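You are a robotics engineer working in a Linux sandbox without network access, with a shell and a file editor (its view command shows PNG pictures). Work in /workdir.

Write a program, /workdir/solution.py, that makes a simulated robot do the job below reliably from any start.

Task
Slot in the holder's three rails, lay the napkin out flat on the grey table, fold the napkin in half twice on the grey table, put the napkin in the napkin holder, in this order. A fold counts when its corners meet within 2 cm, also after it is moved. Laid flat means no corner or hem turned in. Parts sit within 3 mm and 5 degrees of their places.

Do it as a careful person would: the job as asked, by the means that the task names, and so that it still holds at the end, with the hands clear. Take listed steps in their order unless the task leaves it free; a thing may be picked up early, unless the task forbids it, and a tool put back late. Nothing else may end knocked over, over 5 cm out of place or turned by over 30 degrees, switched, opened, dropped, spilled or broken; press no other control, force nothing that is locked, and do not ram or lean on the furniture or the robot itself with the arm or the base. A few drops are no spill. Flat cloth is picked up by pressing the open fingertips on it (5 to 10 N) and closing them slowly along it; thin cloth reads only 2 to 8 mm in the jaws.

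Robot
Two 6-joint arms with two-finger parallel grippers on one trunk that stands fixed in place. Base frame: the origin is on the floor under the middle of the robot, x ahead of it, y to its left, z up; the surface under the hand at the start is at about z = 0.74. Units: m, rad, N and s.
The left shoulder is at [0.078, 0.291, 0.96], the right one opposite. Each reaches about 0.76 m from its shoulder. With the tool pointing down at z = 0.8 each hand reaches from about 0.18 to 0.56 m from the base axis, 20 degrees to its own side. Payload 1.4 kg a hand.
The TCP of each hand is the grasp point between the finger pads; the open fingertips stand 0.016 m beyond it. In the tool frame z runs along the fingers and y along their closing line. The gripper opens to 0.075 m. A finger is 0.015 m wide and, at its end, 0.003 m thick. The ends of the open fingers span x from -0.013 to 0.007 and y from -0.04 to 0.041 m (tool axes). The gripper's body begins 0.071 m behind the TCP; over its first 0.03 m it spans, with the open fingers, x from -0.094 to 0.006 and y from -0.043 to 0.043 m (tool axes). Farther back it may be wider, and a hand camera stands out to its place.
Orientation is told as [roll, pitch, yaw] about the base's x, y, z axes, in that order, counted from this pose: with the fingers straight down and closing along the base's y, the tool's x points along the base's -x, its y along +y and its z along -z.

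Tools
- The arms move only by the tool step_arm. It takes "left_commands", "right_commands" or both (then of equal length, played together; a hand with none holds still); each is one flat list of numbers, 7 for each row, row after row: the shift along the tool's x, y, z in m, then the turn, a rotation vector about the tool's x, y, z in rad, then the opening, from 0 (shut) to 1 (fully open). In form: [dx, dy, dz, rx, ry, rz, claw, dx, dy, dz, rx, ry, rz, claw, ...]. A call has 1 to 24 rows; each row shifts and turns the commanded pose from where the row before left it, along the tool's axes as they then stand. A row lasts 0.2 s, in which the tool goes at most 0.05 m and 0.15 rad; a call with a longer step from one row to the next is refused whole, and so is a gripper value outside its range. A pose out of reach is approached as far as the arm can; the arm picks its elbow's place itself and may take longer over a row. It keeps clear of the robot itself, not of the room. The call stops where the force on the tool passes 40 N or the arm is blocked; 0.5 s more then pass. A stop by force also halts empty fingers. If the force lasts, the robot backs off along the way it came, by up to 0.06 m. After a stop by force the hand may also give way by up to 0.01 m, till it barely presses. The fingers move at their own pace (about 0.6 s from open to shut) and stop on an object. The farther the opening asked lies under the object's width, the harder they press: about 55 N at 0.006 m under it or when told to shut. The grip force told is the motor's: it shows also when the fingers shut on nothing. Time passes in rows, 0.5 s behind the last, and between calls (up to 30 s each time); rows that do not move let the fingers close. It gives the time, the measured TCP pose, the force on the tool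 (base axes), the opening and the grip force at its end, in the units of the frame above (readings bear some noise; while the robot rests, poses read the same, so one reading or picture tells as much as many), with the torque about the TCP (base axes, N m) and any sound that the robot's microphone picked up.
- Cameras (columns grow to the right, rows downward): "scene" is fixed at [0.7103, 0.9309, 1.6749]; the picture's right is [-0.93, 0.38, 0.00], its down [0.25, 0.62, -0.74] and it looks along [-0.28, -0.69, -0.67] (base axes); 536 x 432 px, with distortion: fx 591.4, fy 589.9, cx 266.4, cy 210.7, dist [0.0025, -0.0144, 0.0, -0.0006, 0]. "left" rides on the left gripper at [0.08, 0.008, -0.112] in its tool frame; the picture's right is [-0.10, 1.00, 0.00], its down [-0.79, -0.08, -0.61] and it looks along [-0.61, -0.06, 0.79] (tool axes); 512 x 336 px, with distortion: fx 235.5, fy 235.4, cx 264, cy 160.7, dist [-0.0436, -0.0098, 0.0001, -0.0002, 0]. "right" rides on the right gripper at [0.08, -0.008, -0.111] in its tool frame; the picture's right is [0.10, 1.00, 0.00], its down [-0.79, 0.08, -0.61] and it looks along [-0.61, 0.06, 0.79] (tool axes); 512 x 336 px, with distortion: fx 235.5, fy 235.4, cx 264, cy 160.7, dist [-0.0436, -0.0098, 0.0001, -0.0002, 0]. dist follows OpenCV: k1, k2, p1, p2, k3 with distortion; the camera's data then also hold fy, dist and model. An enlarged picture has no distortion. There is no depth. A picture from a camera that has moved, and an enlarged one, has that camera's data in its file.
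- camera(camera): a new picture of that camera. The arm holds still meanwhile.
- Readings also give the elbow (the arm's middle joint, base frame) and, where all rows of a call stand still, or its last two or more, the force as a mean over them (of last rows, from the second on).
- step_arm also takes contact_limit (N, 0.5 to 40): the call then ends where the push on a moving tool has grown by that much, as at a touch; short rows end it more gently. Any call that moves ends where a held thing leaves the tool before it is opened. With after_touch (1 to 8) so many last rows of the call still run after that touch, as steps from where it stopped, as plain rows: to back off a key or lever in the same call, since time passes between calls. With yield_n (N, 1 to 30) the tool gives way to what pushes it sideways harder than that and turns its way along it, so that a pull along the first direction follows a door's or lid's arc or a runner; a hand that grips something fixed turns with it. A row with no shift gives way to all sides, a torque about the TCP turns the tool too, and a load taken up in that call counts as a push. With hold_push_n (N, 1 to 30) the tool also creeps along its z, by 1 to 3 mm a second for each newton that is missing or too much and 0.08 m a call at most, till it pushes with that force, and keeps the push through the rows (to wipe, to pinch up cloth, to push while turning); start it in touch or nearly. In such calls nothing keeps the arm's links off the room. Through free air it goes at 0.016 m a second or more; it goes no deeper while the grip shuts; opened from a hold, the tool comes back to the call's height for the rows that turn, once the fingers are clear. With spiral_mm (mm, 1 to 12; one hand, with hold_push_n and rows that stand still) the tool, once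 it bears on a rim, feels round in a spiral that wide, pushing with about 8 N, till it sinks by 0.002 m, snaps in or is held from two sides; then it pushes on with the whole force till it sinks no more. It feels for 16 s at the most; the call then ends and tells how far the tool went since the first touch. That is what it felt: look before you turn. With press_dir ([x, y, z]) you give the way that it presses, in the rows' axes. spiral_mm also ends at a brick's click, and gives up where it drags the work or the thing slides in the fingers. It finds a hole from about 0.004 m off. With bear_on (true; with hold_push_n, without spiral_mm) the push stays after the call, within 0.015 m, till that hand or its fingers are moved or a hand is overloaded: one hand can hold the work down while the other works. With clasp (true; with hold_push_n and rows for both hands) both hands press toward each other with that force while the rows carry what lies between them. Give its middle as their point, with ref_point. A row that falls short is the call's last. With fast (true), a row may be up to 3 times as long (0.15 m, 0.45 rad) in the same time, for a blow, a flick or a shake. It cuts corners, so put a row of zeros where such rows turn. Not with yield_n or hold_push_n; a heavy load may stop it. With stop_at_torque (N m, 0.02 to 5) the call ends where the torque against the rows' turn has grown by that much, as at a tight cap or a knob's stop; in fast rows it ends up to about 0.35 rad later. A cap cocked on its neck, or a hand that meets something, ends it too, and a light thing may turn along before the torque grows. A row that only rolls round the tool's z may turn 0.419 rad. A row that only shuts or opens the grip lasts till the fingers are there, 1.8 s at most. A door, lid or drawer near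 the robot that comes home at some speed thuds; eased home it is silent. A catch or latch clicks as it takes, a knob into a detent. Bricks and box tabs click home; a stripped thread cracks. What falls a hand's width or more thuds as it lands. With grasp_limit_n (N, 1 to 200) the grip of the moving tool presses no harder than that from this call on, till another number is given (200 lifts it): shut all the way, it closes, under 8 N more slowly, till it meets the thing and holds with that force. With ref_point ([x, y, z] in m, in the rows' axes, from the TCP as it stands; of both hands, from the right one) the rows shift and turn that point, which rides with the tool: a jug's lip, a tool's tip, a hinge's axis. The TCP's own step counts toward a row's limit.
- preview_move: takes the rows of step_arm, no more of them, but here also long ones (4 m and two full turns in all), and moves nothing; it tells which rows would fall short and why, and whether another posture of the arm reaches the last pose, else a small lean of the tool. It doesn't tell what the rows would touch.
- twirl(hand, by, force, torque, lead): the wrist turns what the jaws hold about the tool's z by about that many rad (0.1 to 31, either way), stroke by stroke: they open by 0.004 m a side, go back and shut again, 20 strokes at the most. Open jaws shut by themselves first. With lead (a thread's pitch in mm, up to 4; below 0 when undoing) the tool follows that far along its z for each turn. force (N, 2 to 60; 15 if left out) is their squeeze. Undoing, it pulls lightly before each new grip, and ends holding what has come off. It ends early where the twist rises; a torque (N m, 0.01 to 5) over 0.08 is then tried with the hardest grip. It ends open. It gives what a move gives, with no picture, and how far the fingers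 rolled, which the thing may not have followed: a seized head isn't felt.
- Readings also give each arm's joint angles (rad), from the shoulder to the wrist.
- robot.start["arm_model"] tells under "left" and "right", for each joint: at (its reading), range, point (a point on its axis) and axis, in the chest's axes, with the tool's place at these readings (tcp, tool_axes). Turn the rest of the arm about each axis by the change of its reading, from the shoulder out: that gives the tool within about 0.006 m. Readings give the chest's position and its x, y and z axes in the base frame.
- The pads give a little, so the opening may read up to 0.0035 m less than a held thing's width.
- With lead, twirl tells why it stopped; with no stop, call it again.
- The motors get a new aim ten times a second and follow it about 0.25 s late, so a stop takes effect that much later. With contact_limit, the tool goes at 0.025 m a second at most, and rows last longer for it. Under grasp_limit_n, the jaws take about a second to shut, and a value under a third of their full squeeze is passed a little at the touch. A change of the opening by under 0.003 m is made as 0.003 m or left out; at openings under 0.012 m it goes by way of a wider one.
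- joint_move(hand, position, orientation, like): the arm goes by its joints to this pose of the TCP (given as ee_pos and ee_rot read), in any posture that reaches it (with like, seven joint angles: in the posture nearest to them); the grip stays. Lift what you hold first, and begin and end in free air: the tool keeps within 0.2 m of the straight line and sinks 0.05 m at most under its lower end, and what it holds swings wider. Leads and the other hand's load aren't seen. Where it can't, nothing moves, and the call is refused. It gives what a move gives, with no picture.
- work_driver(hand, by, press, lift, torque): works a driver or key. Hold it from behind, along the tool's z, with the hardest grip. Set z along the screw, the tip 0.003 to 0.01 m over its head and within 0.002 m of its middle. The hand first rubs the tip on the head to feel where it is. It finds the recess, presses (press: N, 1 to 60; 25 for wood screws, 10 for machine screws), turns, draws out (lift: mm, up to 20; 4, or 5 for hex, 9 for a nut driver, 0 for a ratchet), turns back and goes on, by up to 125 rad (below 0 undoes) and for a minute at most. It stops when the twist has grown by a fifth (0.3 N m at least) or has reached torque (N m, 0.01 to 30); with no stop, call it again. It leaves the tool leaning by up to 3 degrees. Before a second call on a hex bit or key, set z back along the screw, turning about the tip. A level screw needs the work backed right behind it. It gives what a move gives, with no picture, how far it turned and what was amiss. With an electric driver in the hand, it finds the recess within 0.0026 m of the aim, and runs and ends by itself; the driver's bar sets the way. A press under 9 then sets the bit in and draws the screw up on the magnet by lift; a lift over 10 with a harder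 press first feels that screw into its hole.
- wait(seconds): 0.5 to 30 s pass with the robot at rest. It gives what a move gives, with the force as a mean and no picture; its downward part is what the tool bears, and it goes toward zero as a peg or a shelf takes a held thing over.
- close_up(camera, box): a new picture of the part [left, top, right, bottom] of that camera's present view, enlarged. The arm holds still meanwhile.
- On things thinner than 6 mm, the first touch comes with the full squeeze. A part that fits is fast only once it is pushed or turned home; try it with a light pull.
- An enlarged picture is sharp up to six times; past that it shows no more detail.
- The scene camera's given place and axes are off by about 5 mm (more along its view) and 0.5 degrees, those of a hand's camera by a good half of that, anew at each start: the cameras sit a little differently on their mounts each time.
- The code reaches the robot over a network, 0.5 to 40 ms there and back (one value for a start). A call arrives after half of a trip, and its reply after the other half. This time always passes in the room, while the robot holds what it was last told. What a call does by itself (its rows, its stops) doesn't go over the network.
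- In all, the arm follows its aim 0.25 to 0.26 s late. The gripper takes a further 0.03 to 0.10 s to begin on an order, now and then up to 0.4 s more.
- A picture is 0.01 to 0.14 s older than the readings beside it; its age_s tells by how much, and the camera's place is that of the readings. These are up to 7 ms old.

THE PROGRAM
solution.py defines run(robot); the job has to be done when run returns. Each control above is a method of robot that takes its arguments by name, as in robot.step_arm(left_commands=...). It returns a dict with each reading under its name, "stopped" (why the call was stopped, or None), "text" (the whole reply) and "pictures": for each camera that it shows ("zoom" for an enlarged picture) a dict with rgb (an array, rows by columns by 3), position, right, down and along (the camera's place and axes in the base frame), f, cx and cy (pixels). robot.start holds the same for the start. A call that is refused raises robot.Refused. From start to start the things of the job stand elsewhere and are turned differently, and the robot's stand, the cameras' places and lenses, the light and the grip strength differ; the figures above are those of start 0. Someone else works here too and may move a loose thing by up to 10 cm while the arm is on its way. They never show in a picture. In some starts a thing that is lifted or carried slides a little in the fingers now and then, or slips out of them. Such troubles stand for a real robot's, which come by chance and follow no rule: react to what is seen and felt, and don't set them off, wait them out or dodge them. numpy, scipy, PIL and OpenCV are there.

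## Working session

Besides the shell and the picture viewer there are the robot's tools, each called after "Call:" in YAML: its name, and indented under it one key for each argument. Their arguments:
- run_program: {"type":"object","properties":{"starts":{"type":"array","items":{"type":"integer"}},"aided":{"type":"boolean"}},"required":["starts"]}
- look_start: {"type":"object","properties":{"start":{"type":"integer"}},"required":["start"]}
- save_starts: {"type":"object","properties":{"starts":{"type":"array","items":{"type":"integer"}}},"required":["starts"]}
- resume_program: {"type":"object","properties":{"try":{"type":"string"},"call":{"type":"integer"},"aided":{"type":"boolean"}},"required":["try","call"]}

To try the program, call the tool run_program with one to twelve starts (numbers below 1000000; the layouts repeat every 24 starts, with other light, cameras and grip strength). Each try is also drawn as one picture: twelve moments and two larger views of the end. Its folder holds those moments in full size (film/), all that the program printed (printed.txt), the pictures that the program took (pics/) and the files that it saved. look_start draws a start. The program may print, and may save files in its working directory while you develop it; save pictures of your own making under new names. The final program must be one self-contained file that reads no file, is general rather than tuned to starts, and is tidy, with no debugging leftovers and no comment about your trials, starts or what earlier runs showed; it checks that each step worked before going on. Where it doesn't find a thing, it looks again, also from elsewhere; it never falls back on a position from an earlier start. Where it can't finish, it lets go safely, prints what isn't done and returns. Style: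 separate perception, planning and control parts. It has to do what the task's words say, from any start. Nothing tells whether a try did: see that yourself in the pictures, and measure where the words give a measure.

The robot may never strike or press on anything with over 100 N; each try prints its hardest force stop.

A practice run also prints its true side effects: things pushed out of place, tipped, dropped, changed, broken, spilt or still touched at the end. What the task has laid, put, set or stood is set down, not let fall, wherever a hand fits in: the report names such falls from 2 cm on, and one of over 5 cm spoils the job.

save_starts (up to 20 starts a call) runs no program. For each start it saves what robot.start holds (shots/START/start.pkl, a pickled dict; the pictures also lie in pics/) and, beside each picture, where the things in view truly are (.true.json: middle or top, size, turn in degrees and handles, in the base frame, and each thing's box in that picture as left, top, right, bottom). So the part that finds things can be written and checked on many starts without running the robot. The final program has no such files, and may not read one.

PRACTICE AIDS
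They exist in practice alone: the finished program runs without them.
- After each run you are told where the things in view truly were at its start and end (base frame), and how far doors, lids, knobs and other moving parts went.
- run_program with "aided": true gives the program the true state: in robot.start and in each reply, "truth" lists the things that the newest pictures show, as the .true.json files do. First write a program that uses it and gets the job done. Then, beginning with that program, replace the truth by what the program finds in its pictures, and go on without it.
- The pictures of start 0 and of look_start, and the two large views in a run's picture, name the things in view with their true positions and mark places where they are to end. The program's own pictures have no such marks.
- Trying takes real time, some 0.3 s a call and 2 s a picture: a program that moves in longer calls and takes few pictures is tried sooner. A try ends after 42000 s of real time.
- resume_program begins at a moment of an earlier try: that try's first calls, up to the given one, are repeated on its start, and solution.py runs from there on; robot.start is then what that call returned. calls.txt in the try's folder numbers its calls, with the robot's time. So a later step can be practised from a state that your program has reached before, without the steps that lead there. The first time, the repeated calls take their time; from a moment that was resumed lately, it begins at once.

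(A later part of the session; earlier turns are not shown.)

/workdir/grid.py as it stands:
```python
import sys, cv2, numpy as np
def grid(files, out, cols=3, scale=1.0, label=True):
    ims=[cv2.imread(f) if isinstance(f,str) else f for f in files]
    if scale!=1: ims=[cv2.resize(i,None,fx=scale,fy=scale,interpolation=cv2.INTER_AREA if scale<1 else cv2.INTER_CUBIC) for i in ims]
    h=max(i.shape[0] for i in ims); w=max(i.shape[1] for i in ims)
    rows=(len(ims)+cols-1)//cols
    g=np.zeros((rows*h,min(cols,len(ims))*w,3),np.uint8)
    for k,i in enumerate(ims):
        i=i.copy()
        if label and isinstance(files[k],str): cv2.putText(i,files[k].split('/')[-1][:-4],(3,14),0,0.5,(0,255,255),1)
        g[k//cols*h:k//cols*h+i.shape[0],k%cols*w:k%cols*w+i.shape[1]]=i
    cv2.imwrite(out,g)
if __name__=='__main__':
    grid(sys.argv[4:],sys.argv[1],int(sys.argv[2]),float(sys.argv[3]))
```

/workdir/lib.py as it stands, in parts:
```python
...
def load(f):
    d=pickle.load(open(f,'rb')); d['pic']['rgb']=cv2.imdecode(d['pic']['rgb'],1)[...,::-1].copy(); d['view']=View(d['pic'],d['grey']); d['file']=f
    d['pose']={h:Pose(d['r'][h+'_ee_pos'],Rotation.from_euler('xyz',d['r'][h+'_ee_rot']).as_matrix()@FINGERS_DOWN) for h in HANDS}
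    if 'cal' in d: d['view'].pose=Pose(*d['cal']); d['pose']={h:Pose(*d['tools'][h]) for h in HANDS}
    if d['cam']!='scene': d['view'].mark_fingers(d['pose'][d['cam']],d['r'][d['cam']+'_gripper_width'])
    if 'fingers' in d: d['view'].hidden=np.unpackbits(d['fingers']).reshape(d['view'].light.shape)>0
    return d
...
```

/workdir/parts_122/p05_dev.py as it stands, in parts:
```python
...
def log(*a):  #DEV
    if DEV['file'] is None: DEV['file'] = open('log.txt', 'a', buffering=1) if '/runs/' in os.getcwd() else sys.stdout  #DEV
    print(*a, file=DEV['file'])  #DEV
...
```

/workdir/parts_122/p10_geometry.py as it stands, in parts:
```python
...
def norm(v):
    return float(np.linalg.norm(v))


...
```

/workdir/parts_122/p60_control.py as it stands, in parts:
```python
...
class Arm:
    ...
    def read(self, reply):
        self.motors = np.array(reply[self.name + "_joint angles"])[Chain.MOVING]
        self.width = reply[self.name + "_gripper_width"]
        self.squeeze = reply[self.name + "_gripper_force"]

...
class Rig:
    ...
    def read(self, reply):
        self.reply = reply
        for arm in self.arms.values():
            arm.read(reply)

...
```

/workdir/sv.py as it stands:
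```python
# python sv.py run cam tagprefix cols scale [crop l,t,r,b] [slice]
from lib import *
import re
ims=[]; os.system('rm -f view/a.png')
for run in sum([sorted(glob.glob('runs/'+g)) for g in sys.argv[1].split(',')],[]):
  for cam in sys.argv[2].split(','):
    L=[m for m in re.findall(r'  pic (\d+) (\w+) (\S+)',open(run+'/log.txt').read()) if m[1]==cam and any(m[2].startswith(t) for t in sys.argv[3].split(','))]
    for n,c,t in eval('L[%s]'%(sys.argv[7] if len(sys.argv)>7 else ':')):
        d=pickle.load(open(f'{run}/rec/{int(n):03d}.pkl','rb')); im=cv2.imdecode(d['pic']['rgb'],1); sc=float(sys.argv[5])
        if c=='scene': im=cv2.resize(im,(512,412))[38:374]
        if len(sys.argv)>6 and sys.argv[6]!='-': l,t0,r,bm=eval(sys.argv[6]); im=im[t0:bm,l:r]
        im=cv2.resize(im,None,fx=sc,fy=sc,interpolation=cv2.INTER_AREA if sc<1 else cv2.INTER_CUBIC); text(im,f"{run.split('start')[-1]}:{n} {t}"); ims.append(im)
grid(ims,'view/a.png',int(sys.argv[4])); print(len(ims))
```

View /workdir/view/a.png

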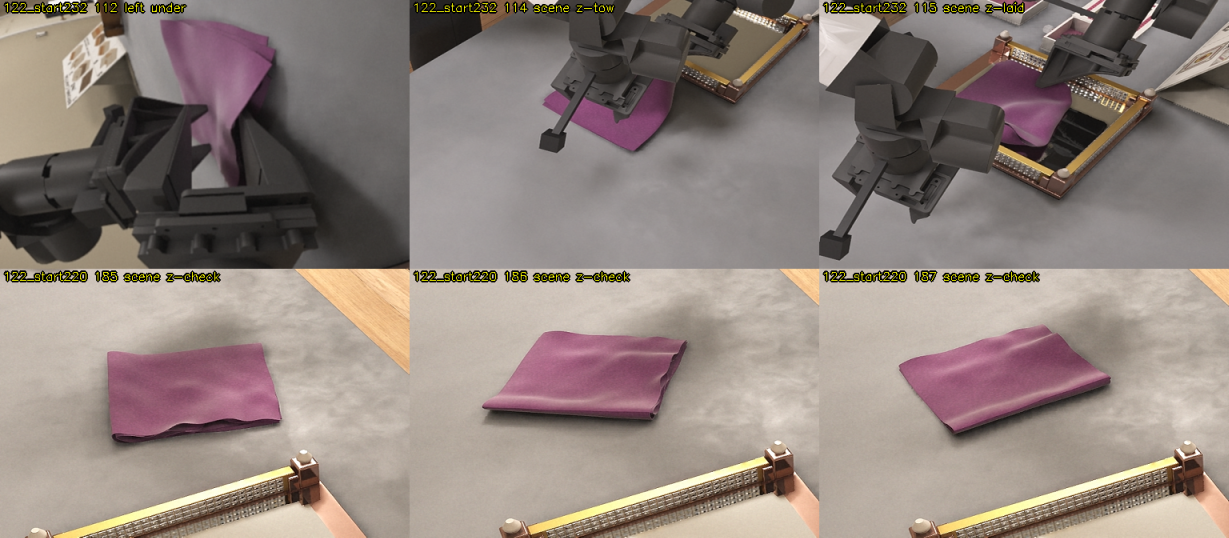

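```bash
cd /workdir && python - <<'EOF'
import glob,re
rows=[]
for f in sorted(glob.glob('runs/1[12]*/log.txt')):
    T=open(f).read()
    for m in re.finditer(r'GAPS4 xy gaps \[([^\]]*)\]\nSHEET [^\n]*? \[(\d+)\. (\d+)\.\] rim \[ ?(\d+)[^\n]*\n(?:  pic[^\n]*\n|    t=[^\n]*\n)*(?:  crease ends (\d+)\n)?(?:  pic[^\n]*\n|    t=[^\n]*\n)*GAP (\w+)-top (\d+) true (\d+)\n(?:  [^\n]*\n)*(?:GAP \w+-low (\d+))?',T):
        rows.append((m[6],int(m[8]),int(float(m[1].split()[-1])),int(m[7]),m[9],m[5],m[2],m[3],m[4],f[5:8]+':'+f.split('start')[1][:-8]))
print('where true xy top low ends L W rim')
for r in sorted(rows,key=lambda r:r[:2]): print(*r)
EOF
```

```text
where true xy top low ends L W rim
holder 6 5 6 11 7 168 160 10 114:170
holder 6 6 5 7 7 168 161 5 122:230
holder 7 6 6 10 7 169 162 5 114:175
holder 8 8 7 6 7 166 163 5 114:173
holder 9 9 5 5 9 170 160 6 114:172
holder 9 8 6 13 7 169 163 6 122:236
holder 10 7 6 16 7 170 160 2 122:224
holder 11 11 7 12 7 166 163 8 114:177
holder 11 8 6 20 7 169 159 10 122:234
holder 50 50 48 None 15 170 173 4 114:174
table 7 7 5 6 6 165 160 4 120:195
table 11 11 5 11 6 165 161 4 120:218
table 11 11 5 6 9 164 166 11 122:230
table 11 10 5 10 6 161 162 6 122:234
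table 12 12 10 11 9 174 166 7 114:175
table 12 12 8 9 8 162 162 5 121:201
table 12 11 7 10 6 166 160 3 122:224
table 13 13 6 6 7 174 166 8 114:171
table 13 13 14 15 8 167 170 12 118:194
table 13 13 13 14 10 161 167 9 121:221
table 14 14 10 11 7 169 167 7 114:170
table 14 14 8 7 11 176 165 7 114:172
table 14 10 10 18 6 163 162 4 122:236
table 16 16 16 15 7 167 169 9 114:173
table 16 16 12 16 6 163 161 7 121:211
table 17 16 13 18 6 166 165 5 121:209
table 17 17 7 10 12 160 170 6 122:232
table 18 18 18 None 30 168 179 15 114:167
table 18 18 17 16 7 166 168 6 114:177
table 18 18 19 None 13 162 167 15 121:203
table 19 19 17 18 11 164 168 8 117:185
table 19 18 11 13 28 174 171 7 118:194
table 19 19 19 None 8 163 164 8 121:201
table 19 18 19 19 8 155 162 7 122:222
table 20 20 20 None 18 176 171 13 118:189
table 21 21 19 None 7 168 173 7 114:176
table 21 21 22 None 24 169 172 13 118:188
table 22 22 21 None 9 177 170 6 114:172
table 22 21 15 22 6 163 165 9 122:236
table 24 24 24 None 7 174 172 9 114:169
table 27 27 26 None 9 164 168 7 114:168
table 41 41 19 None 7 173 170 10 114:169
table 41 41 22 None 31 151 164 10 122:222
table 44 44 39 None 20 177 167 15 118:190
table 56 56 5 7 27 173 181 9 114:174
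table 117 117 13 15 16 170 186 17 122:238
```

```bash
cd /workdir && cat parts/p05* | cut -c1-220; cat > hv.py <<'EOF'
# holder / rail moves over a run
from lib import *
for run in sorted(glob.glob('runs/'+sys.argv[1])):
    last=None; out=[]; pt=''
    for f in sorted(glob.glob(run+'/rec/*.pkl')):
        d=pickle.load(open(f,'rb'))
        h=[t for t in (d.get('truth') or []) if 'holder' in t.get('name','') and 'rail' not in t['name']]
        if not h: continue
        p=np.array(h[0].get('middle',h[0].get('top')))[:2]
        if last is not None and np.linalg.norm(p-last)>0.004: out.append(f"{pt}->{f[-7:-4]}:{d['tag']} {((p-last)*1000).round()}")
        last=p; pt=f"{f[-7:-4]}:{d['tag']}"
    if out: print(run[5:],out)
EOF
python hv.py '122_*'
```

```text
import sys, os, time, pickle  #DEV
np.set_printoptions(precision=4, suppress=True, linewidth=190)  #DEV
DEV = dict(pics=[], t0=time.time(), file=None, truth=None, tag='')  #DEV
def log(*a):  #DEV
    if DEV['file'] is None: DEV['file'] = open('log.txt', 'a', buffering=1) if '/runs/' in os.getcwd() else sys.stdout  #DEV
    print(*a, file=DEV['file'])  #DEV
def record(rig, camera, picture, reply, view):  #DEV
    watch()  #DEV
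    DEV['truth'] = reply.get('truth', DEV['truth']); n = len(DEV['pics']); DEV['pics'].append(n)  #DEV
    os.makedirs('rec', exist_ok=True)  #DEV
    pic = dict(picture); pic['rgb'] = cv2.imencode('.png', picture['rgb'][..., ::-1])[1]  #DEV
    pickle.dump(dict(pic=pic, cam=camera, tag=DEV['tag'], grey=rig.grey[camera], truth=reply.get('truth'), fingers=np.packbits(view.hidden), cal=(view.pose.p, view.pose.R), tools={h: (a.pose.p, a.pose.R) for h, a in rig.
    log(f'  pic {n} {camera} {DEV["tag"]}')  #DEV
def trace(rig, chunks):  #DEV
    watch()  #DEV
    for l in rig.reply['text'].splitlines():  #DEV
        if not l.startswith(('left_', 'right_', 'time_s', 'chest', 'left joints allow', 'right joints allow', 'truth', 'stops so far')): log('    TEXT', l[:300])  #DEV
    for a, c in chunks.items(): log(f"    t={rig.reply['time_s']:.1f} real={time.time()-DEV['t0']:.0f} {a.name[0]} n={len(c)} tip={(a.tip*1000).round(1)} miss={(a.miss*1000).round(1)} rot={np.degrees(rotvec(a.goal.R@a.po
def truth(name): return [t for t in DEV['truth'] if t['name'] == name]  #DEV
def start_number(): return int(os.getcwd().split('start')[-1].split('_')[0])  #DEV
DEV['limit'] = 1500  #DEV
def watch():  #DEV
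    if '/runs/' in os.getcwd() and time.time() - DEV['t0'] > DEV['limit']: raise KeyboardInterrupt('watchdog')  #DEV
class Counted:  #DEV
    def __init__(s, robot, n=0): s.r = robot; s.start = robot.start; s.Refused = robot.Refused; DEV['calls'] = n  #DEV
    def __getattr__(s, k):  #DEV
        def f(**kw): r = getattr(s.r, k)(**kw); DEV['calls'] += 1; return r  #DEV
        return f  #DEV
def checkpoint(b, name, **extra):  #DEV
    c = b.calibration; d = dict(start=b.rig.robot.start, calls=DEV['calls'], state=c.state, spread=c.spread, reply={k: v for k, v in b.rig.reply.items() if k != 'pictures'}, slotted=[(p.p, p.R) for p in b.slotted], extra
    pickle.dump(d, open(f'ck_{name}.pkl', 'wb')); log('CHECKPOINT', name, 'call', DEV['calls'])  #DEV
def restore(cls, robot, file):  #DEV
    DEV['t0'] = time.time(); d = pickle.load(open(file, 'rb')); r = Counted(robot, d['calls']); r.start = d['start']; b = cls(r)  #DEV
    b.calibration = c = Calibration(b.arms, Pose()); c.state, c.spread = d['state'], d['spread']; b.rig.read(d['reply']); b.slotted = [Pose(*p) for p in d['slotted']]  #DEV
    for h, a in b.rig.arms.items():  #DEV
        a.__dict__.update(d['arms'][h]); a.calibrate(c.state[c.part[a]][:6], c.state[c.part[a]][6:])  #DEV
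    return b, d['extra']  #DEV
def napkin_truth(tag=''):  #DEV
    for t in (truth('napkin') if DEV['truth'] else [])[:1]:  #DEV
        oc = np.array(t['own_corners']); log('NAPKIN', tag, 'open', t['lies_open'], 'top', t['top_z'], (oc * 1000).round().astype(int).tolist(), 'sides', (np.linalg.norm(oc - np.roll(oc, 1, 0), axis=1) * 1000).round())  
def rail_truth(rail, holder):  #DEV
    if not DEV['truth']: return  #DEV
    H = [t for t in truth('napkin holder') if 'centre' in t]; R = truth('rhinestone rail')  #DEV
    if not H or not R: return log('    truth: none')  #DEV
    H = flat_pose(at_height(H[0]['centre'], TABLE_Z), np.radians(H[0]['yaw'] + 90)); mine = holder.inverse() @ rail  #DEV
    t = min(R, key=lambda t: norm(H.inverse() @ t['centre'] - mine.p))  #DEV
    log('    truth: rail', ((H.inverse() @ t['centre']) * 1000).round(), 'yaw', t['yaw'], 'tilt', t['tilt'], t['foot_top_z'], 'believed', (mine.p * 1000).round(1), round(np.degrees(mine.yaw), 1), 'holder', H.p[:2], round
def rails_truth():  #DEV
    H = [t for t in truth('napkin holder') if 'centre' in t] if DEV['truth'] else []  #DEV
    if not H: return None  #DEV
    H = flat_pose(at_height(H[0]['centre'], TABLE_Z), np.radians(H[0]['yaw'] + 90))  #DEV
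    return [((H.inverse() @ t['centre']) * 1000).round().astype(int).tolist() + [t['tilt']] for t in truth('rhinestone rail')]  #DEV
def zoom(rig, tag, point, reach=.2): DEV['tag'] = tag; rig.zoom(np.array(point), reach); napkin_truth(tag)  #DEV
def corners_true(): t = truth('napkin') if DEV['truth'] else []; return np.array(t[0]['own_corners']) if t else None  #DEV
def fold_truth(tag):  #DEV
    c = corners_true()  #DEV
    if c is not None: log(tag, 'xy gaps', np.sort(np.linalg.norm(c[:, None, :2] - c[None, :, :2], axis=-1)[np.triu_indices(4, 1)] * 1000).round())  #DEV
def peep(rig, tag, arms):  #DEV
    if DEV.get('peep') or not arms: DEV['tag'] = tag; [rig.look(c) for c in [a.name for a in arms] or ['scene']]  #DEV
def corner_ids(grips):  #DEV
    c = corners_true(); d = [np.linalg.norm((c - g.corner.point)[:, :2], axis=1) for g in grips] if c is not None else []  #DEV
    return ''.join(str(e.argmin()) if e.min() < .03 else 'abcd'[e.argmin()] if e.min() < .07 else '-' for e in d)  #DEV
def hold_hem(grips): return all(grip.at_corner and abs(wrap(tool_yaw(grip.pose) - heading(grip.hem), np.pi)) < 0.4 for grip in grips)  #DEV
def hem_shot(rig, frames, tag):  #DEV
    f = frames[rig.left]; zoom(rig, 'z-' + tag, f @ [.1, -.08, .03], .16); DEV['tag'] = tag  #DEV
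    if corners_true() is not None: log('HEM', tag, rig.left.width, rig.right.width, (f.inverse() @ np.array([*corners_true(), rig.left.tip, rig.right.tip]) * 1000).round().astype(int).tolist())  #DEV
122_start232 ['139:z-check->140:z-comb [-12. -40.]']
```

```bash
cd /workdir && grep -v "cal chi\|RESYNC" runs/122_start232/log.txt | awk '/pic 139 /{f=1} f{print} /pic 140 /{exit}' | cut -c1-210; cat parts/p60*
```

```text
  pic 139 scene z-check
NAPKIN check1 open 0.21 top 0.801 [[384, 74, 756], [369, 45, 745], [401, 63, 754], [413, 39, 743]] sides [47. 34. 38. 29.]
GAPS1 xy gaps [20. 27. 33. 37. 44. 45.]
SHEET [378. 143.] -0.45 [304. 330.] rim [246. 223. 215. 213. 207.] unseen 8 place [ 410. -129.] 0.0
SLIDE-SQUARE True
    t=845.2 real=1805 l n=16 tip=[337.7 245.4 821.6] miss=[ 1.3  5.6 -1.6] rot=[ 1.2 -0.2  0.8] lag=[  5. -22.  16. -22.   8.  19.] F=[4.9, 0.8, -0.8] w=0.0606 gf=0.1 
    t=845.2 real=1805 r n=16 tip=[414.3  32.7 819. ] miss=[1.8 1.6 1. ] rot=[ 0.5 -0.   0.3] lag=[  8.  35. -47.  26.   8.  11.] F=[1.4, 1.2, 2.4] w=0.0612 gf=0.1 
    t=846.6 real=1805 l n=1 tip=[339.  251.  818.6] miss=[-0.  -0.   1.4] rot=[ 0.1 -0.2 -0. ] lag=[ -9.  13.   9. -14.  17. -14.] F=[0.0, -2.2, 2.8] w=0.0606 gf=0.2 
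    t=848.2 real=1807 r n=1 tip=[413.   33.4 820.1] miss=[ 3.   0.9 -0.1] rot=[ 0.3 -0.2 -0.3] lag=[-13.  37. -47.  24. -16. -16.] F=[-5.8, -4.2, -0.2] w=0.0612 gf=0.0 
    t=850.0 real=1815 l n=4 tip=[335.3 252.8 752.4] miss=[ 3.7 -1.9  2.6] rot=[-0.3 -0.4 -0.1] lag=[ -8.  17.   4.  -9.  11. -13.] F=[0.0, -1.2, 2.9] w=0.0606 gf=0.0 
    t=850.0 real=1815 r n=4 tip=[415.5  34.4 755.4] miss=[ 0.6 -0.1 -0.4] rot=[-0.4  0.2 -0.1] lag=[-10.  36. -15.   4. -12. -16.] F=[0.5, 1.1, 2.0] w=0.0581 gf=0.1 
    t=850.7 real=1818 l n=1 tip=[338.3 251.4 754.9] miss=[ 0.7 -0.4  0.1] rot=[-0.3  0.   0.1] lag=[  6. -20. -13.  11. -16. -13.] F=[0.0, 1.1, -3.7] w=0.0606 gf=0.1 
    t=852.8 real=1830 l n=5 tip=[333.5 252.  741.2] miss=[ 5.4 -1.1 -7.2] rot=[-0.4 -1.   0.2] lag=[  6.  60.  16. -75. -16. -11.] F=[-5.3, 1.2, 22.8] w=0.0602 gf=0.0 
    t=852.8 real=1830 r n=5 tip=[416.3  36.5 746. ] miss=[ -0.3  -2.3 -12. ] rot=[-0.8  0.1 -0.5] lag=[-10.  45.  13. -28.  -5. -10.] F=[3.6, 3.0, 6.4] w=0.0581 gf=0.4 
    t=855.3 real=1841 l n=7 tip=[331.1 253.  741.1] miss=[ 2.4 -1.   0.2] rot=[ 0.1 -0.1  0.4] lag=[15. 14. 24. 23. 28. 11.] F=[3.8, 1.4, 7.6] w=0.0604 gf=0.0 
    t=855.3 real=1841 r n=7 tip=[416.5  34.6 744.9] miss=[-0.2  1.9  1.1] rot=[1.  0.6 0.3] lag=[-10.  22.  29. -42. -12.  -7.] F=[1.9, 1.9, 5.6] w=0.0587 gf=0.0 
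  pressed left [-2.4  1.  -0.2] tilt -0.1
  pressed right [ 0.2 -1.9 -1.1] tilt -0.9
    t=860.8 real=1871 l n=24 tip=[311.3  43.7 748.1] miss=[  3.9 -96.3  -6.8] rot=[-13.6  -0.5   2.9] lag=[  49.   49.  -33. -194. -140.    0.] F=[-3.4, 13.3, 12.7] w=0.0617 gf=5.5 
    t=860.8 real=1871 r n=24 tip=[ 486.6 -170.4  743.7] miss=[ 11.8 -33.9   1.7] rot=[-1.1 -0.   3.3] lag=[-20.  13.   8. -23.  -3. -28.] F=[-1.5, 1.9, 5.3] w=0.0587 gf=0.0 
    t=862.1 real=1878 l n=4 tip=[316.7   5.6 749.7] miss=[ -1.5 -58.2  -8.4] rot=[-13.   -0.9  -0.6] lag=[  49.   54.  -15. -195. -131.   -0.] F=[-5.3, 15.4, 10.3] w=0.0617 gf=5.8 
    t=862.1 real=1878 r n=4 tip=[ 498.7 -198.   744.1] miss=[-0.4 -6.4  1.2] rot=[-1.3  0.4 -0.2] lag=[-15.  34.  -9.   1.  -3. -20.] F=[-4.5, -0.6, 3.9] w=0.0587 gf=0.1 
  pic 140 scene z-comb


# =============================================================================
# Control: the arms
# =============================================================================

class Halt(Exception):
    """A step that cannot be finished."""


class Arm:
    """One arm's readings and commands.

    goal is where the tool is meant to be. The pose that the robot is told, aim, leads it by
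    what the joints' friction takes, and by what a wanted push on the work takes."""

    BEHIND = np.array([-10, -27, -13, -16, -15, -18]) * 1e-3
    AHEAD = np.array([10, 20, 15, 13, 15, 18]) * 1e-3
    PLAY = np.array([3.2, 1.1, 0.0, 1.6, 2.5, 3.7]) * 1e-3
    STIFFNESS = np.array([80.0, 80.0, 80.0, 10.0, 10.0, 10.0])

    def __init__(self, name, start):
        self.name, self.side = name, 1 if name == "left" else -1
        chest = Pose(start["chest position"], np.array(start["chest axes"]).T)
        self.told = self.chain = Chain(start["arm_model"][name], chest)
        tool = Pose(start[name + "_ee_pos"], Rotation.from_euler("xyz", start[name + "_ee_rot"]).as_matrix() @ FINGERS_DOWN)
        self.told_mount = self.mount = tool.inverse() @ View(start["pictures"][name]).pose
        self.opening, self.lead = JAW_TRAVEL, np.zeros(6)
        self.read(start)
        self.restart()

    def read(self, reply):
        self.motors = np.array(reply[self.name + "_joint angles"])[Chain.MOVING]
        self.width = reply[self.name + "_gripper_width"]
        self.squeeze = reply[self.name + "_gripper_force"]

    def read_camera(self, camera):
        """Takes the joint angles from the pose that is told with a picture."""
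        tool, slopes = self.told.jacobian(self.motors)
        error = tool.error_to(camera @ self.told_mount.inverse())
        self.motors = self.motors + np.linalg.lstsq(slopes, error, rcond=1e-3)[0]

    def calibrate(self, offsets, mount):
        self.chain = self.told.offset_by(offsets)
        self.mount = self.told_mount.turned(mount[3:]).shifted(mount[:3])
        self.goal = self.chain.forward(self.goal_q)

    @property
    def q(self):
        return self.motors - self.PLAY * np.clip(self.lead / self.AHEAD, -1, 1)

    @property
    def pose(self):
        return self.chain.forward(self.q)

    def restart(self):
        """Takes the command to lie where the arm is."""
        self.aim_q, self.lead, self.push = self.motors, np.zeros(6), np.zeros(3)
        self.stay()

    def stay(self):
        """Makes the place that the arm has got to its goal."""
        self.goal_q, self.goal = self.q, self.pose

    def advance(self, q, push):
        """Moves the goal on to these joint angles, and gives the aim that brings the arm there."""
        self.lead = np.clip(self.lead + 5 * (q - self.goal_q), self.BEHIND, self.AHEAD)
        (self.goal, slopes), self.goal_q, self.push = self.chain.jacobian(q), q, push
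        return q + self.lead + slopes[:3].T @ push / self.STIFFNESS

    def trim(self):
        """The aim that takes out what is left of the error in free air."""
        error = self.goal_q - self.q
        lag = np.clip(self.aim_q - self.q, 1.6 * self.BEHIND, 1.6 * self.AHEAD)
        lead = np.where(error > 0, np.maximum(lag, 0.8 * self.AHEAD), np.minimum(lag, 0.8 * self.BEHIND))
        self.lead = np.where(np.abs(error) > 0.0015, lead, lag - error)
        return self.goal_q + self.lead

    @property
    def tip(self):
        return self.pose @ FINGERTIP

    @property
    def miss(self):
        return self.goal @ FINGERTIP - self.tip


class Way:
    """A waypoint: the tool's pose, the jaws' opening and the force to push with. None keeps the pose or opening."""

    def __init__(self, pose=None, opening=None, push=(0.0, 0.0, 0.0), swing=False):
        self.pose, self.opening, self.push, self.swing = pose, opening, np.array(push, float), swing


class Rig:
    """The robot's arms and cameras."""

    def __init__(self, robot):
        self.robot = robot
        self.arms = {name: Arm(name, robot.start) for name in HANDS}
        self.left, self.right = self.arms["left"], self.arms["right"]
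        self.grey = {name: View(picture).grey for name, picture in robot.start["pictures"].items()}
        self.scene, self.scene_error = View(robot.start["pictures"]["scene"]), Pose()
        self.reply = robot.start

    def other(self, arm):
        return self.left if arm is self.right else self.right

    def read(self, reply):
        self.reply = reply
        for arm in self.arms.values():
            arm.read(reply)

    def look(self, camera, box=None):
        if box is None:
            reply = self.robot.camera(camera=camera)
        else:
            reply = self.robot.close_up(camera=camera, box=[int(v) for v in box])
        picture = reply["pictures"][camera if box is None else "zoom"]
        view = View(picture, self.grey[camera])
        if camera in self.arms:
            arm = self.arms[camera]
            arm.read_camera(view.pose)
            view.pose = arm.pose @ arm.mount
            view.mark_fingers(arm.pose, arm.width)
        else:
            view.pose = self.scene_error @ view.pose
        for arm in self.arms.values():
            if arm.name != camera:
                view.mark_balls(arm.chain.body(arm.q))
        record(self, camera, picture, reply, view)  #DEV
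        return view

    def zoom(self, point, reach, camera="scene", view=None):
        """An enlarged picture of the level square that reaches so far round the point. A hand's camera needs its present view."""
        view = view or self.scene
        pixels = view.project(box_corners(point, (reach, reach, 0.0)))
        low = np.clip(pixels.min(axis=0), 0, view.size - 41)
        return self.look(camera, np.r_[low, np.clip(pixels.max(axis=0), low + 40, view.size - 1)])

    def move(self, *legs, speed=0.035, settle=0.0, free=True, **options):
        """Runs legs, each a dict from arm to Way, the arms in step. speed is in metres a row.

        With settle, it corrects the end till it is that near. A move in free air that falls short
        is tried once more. Tells whether it ran to its end."""
        tracks = {arm: [] for arm in self.arms.values() if any(arm in leg for leg in legs)}
        for number, leg in enumerate(legs):
            count = max(self.rows_for(arm, way, speed) for arm, way in leg.items())
            parts = np.arange(1, count + 1) / count
            if number == len(legs) - 1 and count > 1:
                parts = np.r_[parts[:-1], 1 - 0.3 / count, 1.0]
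            for arm, track in tracks.items():
                track += self.track(arm, leg.get(arm, Way(push=arm.push)), parts)
        ends = {arm: Way(arm.goal, arm.opening) for arm in tracks}
        done = self.play(tracks, **options)
        if free and not done and not self.reply["stopped"]:
            done = self.move(ends, speed=speed, free=False)
        if done and settle:
            self.settle(list(tracks), settle)
        return done

    def go(self, arm, pose=None, opening=None, push=(0.0, 0.0, 0.0), swing=False, **options):
        return self.move({arm: Way(pose, opening, push, swing)}, **options)

    def settle(self, arms, within, tries=3):
        for _ in range(tries):
            off = [arm for arm in arms if norm(arm.miss) > within or arm.goal.gap(arm.pose)[1] > 8 * within]
            if not off:
                return
            self.play({arm: [(arm.trim(), arm.opening)] for arm in off})

    @staticmethod
    def rows_for(arm, way, speed):
        q = arm.goal_q if way.pose is None else arm.chain.solve(way.pose, None if way.swing else arm.goal_q)[0]
        shift, turn = arm.goal.gap(arm.chain.forward(q))
        turn = max(turn, np.abs(q - arm.goal_q).max() * (1.0 if way.swing else 0.5))
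        jaws = 0.0 if way.opening is None else abs(way.opening - arm.opening)
        return int(np.ceil(max(shift / speed, turn / min(0.13, 6 * speed), norm(way.push - arm.push) / 4,
                               jaws / speed if speed < 0.01 else 0.0, 0.5)))

    @staticmethod
    def track(arm, way, parts):
        """The aims and openings of one leg: straight, or by the joints if it is a swing."""
        begin, begin_q, push, opening = arm.goal, arm.goal_q, arm.push, arm.opening
        end = begin if way.pose is None else way.pose
        end_q = arm.chain.solve(end)[0] if way.swing else None
        arm.opening = opening if way.opening is None else float(np.clip(way.opening, 0, JAW_TRAVEL))
        rows = []
        for part in parts:
            if way.swing:
                q = begin_q + part * (end_q - begin_q)
            else:
                q = arm.chain.solve(begin.toward(end, part), arm.goal_q)[0]
                if part == 1 and norm(arm.chain.forward(q) @ FINGERTIP - end @ FINGERTIP) > .004: log('UNREACHED', arm.name, end.p, arm.chain.forward(q).gap(end))  #DEV
            rows.append((arm.advance(q, push + part * (way.push - push)), opening + part * (arm.opening - opening)))
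        return rows

    def play(self, tracks, **options):
        """Sends tracks of (aim, opening) as rows that keep to the robot's limits."""
        rows = {arm: [] for arm in tracks}
        last = {arm: arm.aim_q for arm in tracks}
        for aims in zip(*tracks.values()):
            gaps = [arm.told.forward(last[arm]).gap(arm.told.forward(q)) for arm, (q, _) in zip(tracks, aims)]
            count = int(np.ceil(max(max(shift / 0.047, turn / 0.143, 0.5) for shift, turn in gaps)))
            for arm, (q, opening) in zip(tracks, aims):
                for before, after in zip(np.linspace(last[arm], q, count + 1), np.linspace(last[arm], q, count + 1)[1:]):
                    step = arm.told.forward(before).inverse() @ arm.told.forward(after)
                    rows[arm].append((after, [*step.p, *rotvec(step.R), opening / JAW_TRAVEL]))
                last[arm] = q
        for first in range(0, len(next(iter(rows.values()))), 24):
            chunks = {arm: rows[arm][first:first + 24] for arm in rows}
            self.read(self.robot.step_arm(**{arm.name + "_commands": [float(v) for _, row in chunk for v in row]
                                             for arm, chunk in chunks.items()}, **options))
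            for arm, chunk in chunks.items():
                arm.aim_q = chunk[-1][0]
            trace(self, chunks)  #DEV
            if self.reply["stopped"]:
                for arm in chunks:
                    arm.restart()
                return False
            short = [arm for arm in chunks if arm.name + " hand out of reach" in self.reply["text"]]
            if short:
                for arm in chunks:
                    arm.restart()
                    self.resync(arm)
                return False
        return True

    def resync(self, arm):
        """Sets the robot's command to where the arm is. Tells whether the robot took that."""
        try:
            reply = self.robot.joint_move(hand=arm.name, position=self.reply[arm.name + "_ee_pos"],
                                          orientation=self.reply[arm.name + "_ee_rot"], like=self.reply[arm.name + "_joint angles"])
        except self.robot.Refused:
            log('  RESYNC refused')  #DEV
            return False
        arm.restart()
        self.read(reply)
        log('  RESYNC', arm.name, ((arm.aim_q - arm.motors) * 1000).round(), self.reply['time_s'], self.reply['text'][:200] if self.reply['stopped'] else '')  #DEV
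        return True

    def renew(self, arm):
        """Commands an arm in free air anew, if it rests farther from its goal than friction accounts for."""
        goal = arm.goal
        if (np.abs(arm.goal_q - arm.q) > 1.2 * arm.AHEAD).any() and self.resync(arm):
            self.go(arm, goal, free=False)
```

```bash
cd /workdir && for s in 220 238; do echo == $s; grep -v "^    t=\|cal chi\|RESYNC\|^NAPKIN\|  pic " runs/122_start$s/log.txt | awk '/FOLD1 True/{f=1} f{print} /FOLD2/{if(f) exit}' | cut -c1-170; done; python sv.py 122_start220,122_start238 scene z-laid,z-before,z-ready,z-aside,z-at0.32,z-at0.12 6 0.42 - :6
```

```text
== 220
FOLD1 True
CHECKPOINT half_619 call 619
HEM before 0.0018 0.041 [[322, -4, 20], [331, -2, 1], [-5, 0, 1], [-6, 1, 1], [23, -144, 35], [90, -188, 67]]
  depth right -0.002634552797852818
  corner left (-1, 1) 138 [-14.    4.9   0. ] 0.009
FOLD2 False
== 238
FOLD1 True
CHECKPOINT half_469 call 469
HEM before 0.0021 0.0408 [[296, -10, 2], [304, -2, 1], [-32, -7, 1], [-36, -43, 3], [19, -143, 36], [91, -188, 68]]
  depth right -0.01800187024650842
  corner left (-1, 1) 153 [-17.5  17.8   0. ] -0.048
  FELT -1.4
HEM ready 0.0731 0.0018 [[306, -37, 3], [315, -30, 2], [-20, -13, 2], [-26, -49, 3], [5, -119, 45], [46, -151, 54]]
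HEM at 0.0731 0.0018 [[306, -37, 3], [315, -30, 2], [-2, 9, 3], [-23, -47, 14], [43, -49, 43], [45, -150, 33]]
  held [14. 24.]
HEM aside 0.0016 0.0018 [[306, -37, 3], [315, -30, 2], [2, 11, 13], [-21, -49, 17], [27, -40, 14], [45, -150, 32]]
HEM at0.32 0.0016 0.0018 [[-98, -159, 13], [-124, -58, 22], [-132, 2, 350], [-185, -184, 203], [-111, -52, 354], [-109, -161, 308]]
  hang None 0.015
HEM at0.12 0.0016 0.0018 [[-11, -166, 2], [13, -68, 8], [95, 4, 132], [80, -166, 6], [114, -51, 135], [135, -159, 113]]
  lower {'left': array([ 43., -67.]), 'right': None}
HEM at0.065 0.0016 0.0018 [[-52, -103, 2], [-28, 0, 9], [28, 3, 61], [39, -100, 5], [56, -52, 67], [87, -161, 64]]
  lower {'left': array([ 2., -1.]), 'right': None}
HEM at0.012 0.0016 0.0018 [[-59, -102, 2], [-29, 5, 10], [-16, 7, 11], [25, -97, 3], [7, -51, 11], [36, -159, 14]]
HEM land 0.0016 0.0018 [[-58, -104, 2], [-29, 4, 9], [-20, 2, 12], [25, -98, 3], [10, -54, 15], [39, -159, 16]]
HEM left 0.0416 0.0018 [[-59, -106, 2], [-30, 3, 10], [-20, 3, 13], [25, -98, 3], [-20, 24, 93], [39, -160, 16]]
MEND 9 [-0.  0.] [[1.0, -1.0], [-6.0, 1.0]]
FOLD2 True
12
```

View /workdir/view/a.png

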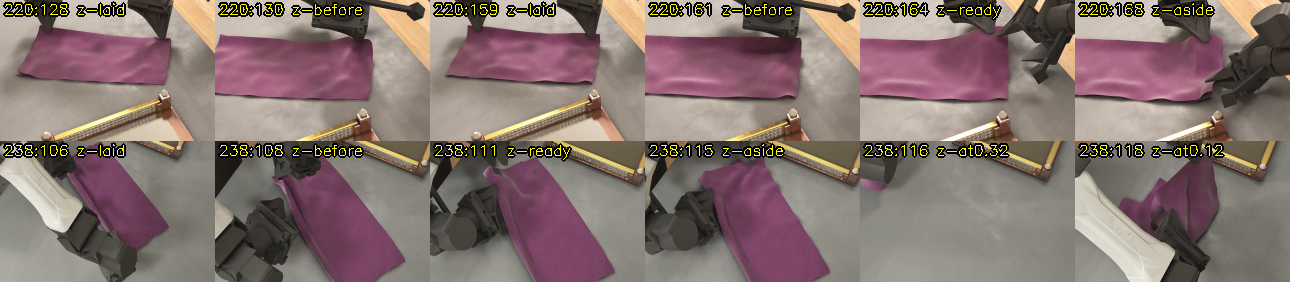

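```bash
cd /workdir && grep -v "cal chi\|RESYNC\|^NAPKIN" runs/122_start220/log.txt | awk '/HEM before/{f=1} f{print} /FOLD2/{if(f) exit}' | sed 's/rot=.*F=/F=/' | cut -c1-150; python sv.py 122_start220,122_start230 right before,trace 6 0.42; grep -c "FOLD1 True" runs/12[012]*/log.txt | awk -F: '{s+=$2} END{print s}'; grep -h -B3 "FOLD2 False" runs/1[12]*/log.txt | grep -c "corner left"
```

```text
HEM before 0.0018 0.041 [[322, -4, 20], [331, -2, 1], [-5, 0, 1], [-6, 1, 1], [23, -144, 35], [90, -188, 67]]
    t=943.5 real=2083 r n=4 tip=[ 367.1 -165.2  766.2] miss=[ 5.3 -1.   0.8] F=[1.5, -0.9, 2.9] w=0.041 gf=0.1 
    t=944.3 real=2085 r n=1 tip=[ 372.4 -166.5  767.6] miss=[-0.1  0.3 -0.6] F=[-2.9, 1.0, 2.5] w=0.041 gf=0.0 
    t=945.9 real=2091 r n=5 tip=[ 388.2 -129.9  767.8] miss=[ 0.3  0.3 -0.8] F=[-3.5, -1.5, 3.4] w=0.041 gf=0.1 
    t=950.6 real=2104 l n=20 tip=[338.  -46.2 826. ] miss=[ 0.5 -2.2  3.5] F=[4.0, -4.3, -1.9] w=0.018 gf=0.0 
    t=952.2 real=2107 r n=5 tip=[ 354.7 -112.1  765.7] miss=[4.2 1.  1.3] F=[1.8, -0.8, -4.6] w=0.041 gf=0.1 
    t=952.9 real=2109 r n=1 tip=[ 358.8 -109.9  767.7] miss=[ 0.1 -1.2 -0.8] F=[-0.5, -1.1, -3.6] w=0.041 gf=0.0 
  pic 131 right trace
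  depth right -0.002634552797852818
    t=954.9 real=2115 r n=7 tip=[ 353.7 -120.5  748.4] miss=[-0.7  1.3  1.3] F=[0.1, -0.3, 3.8] w=0.0 gf=39.3 
    t=957.6 real=2121 l n=10 tip=[391.7 -16.4 821.6] miss=[-0.4  0.4 -1.6] F=[-6.4, 8.6, -1.0] w=0.0731 gf=0.0 
  pic 132 left corner
  corner left (-1, 1) 138 [-14.    4.9   0. ] 0.009
FOLD2 False
6
30
2
```

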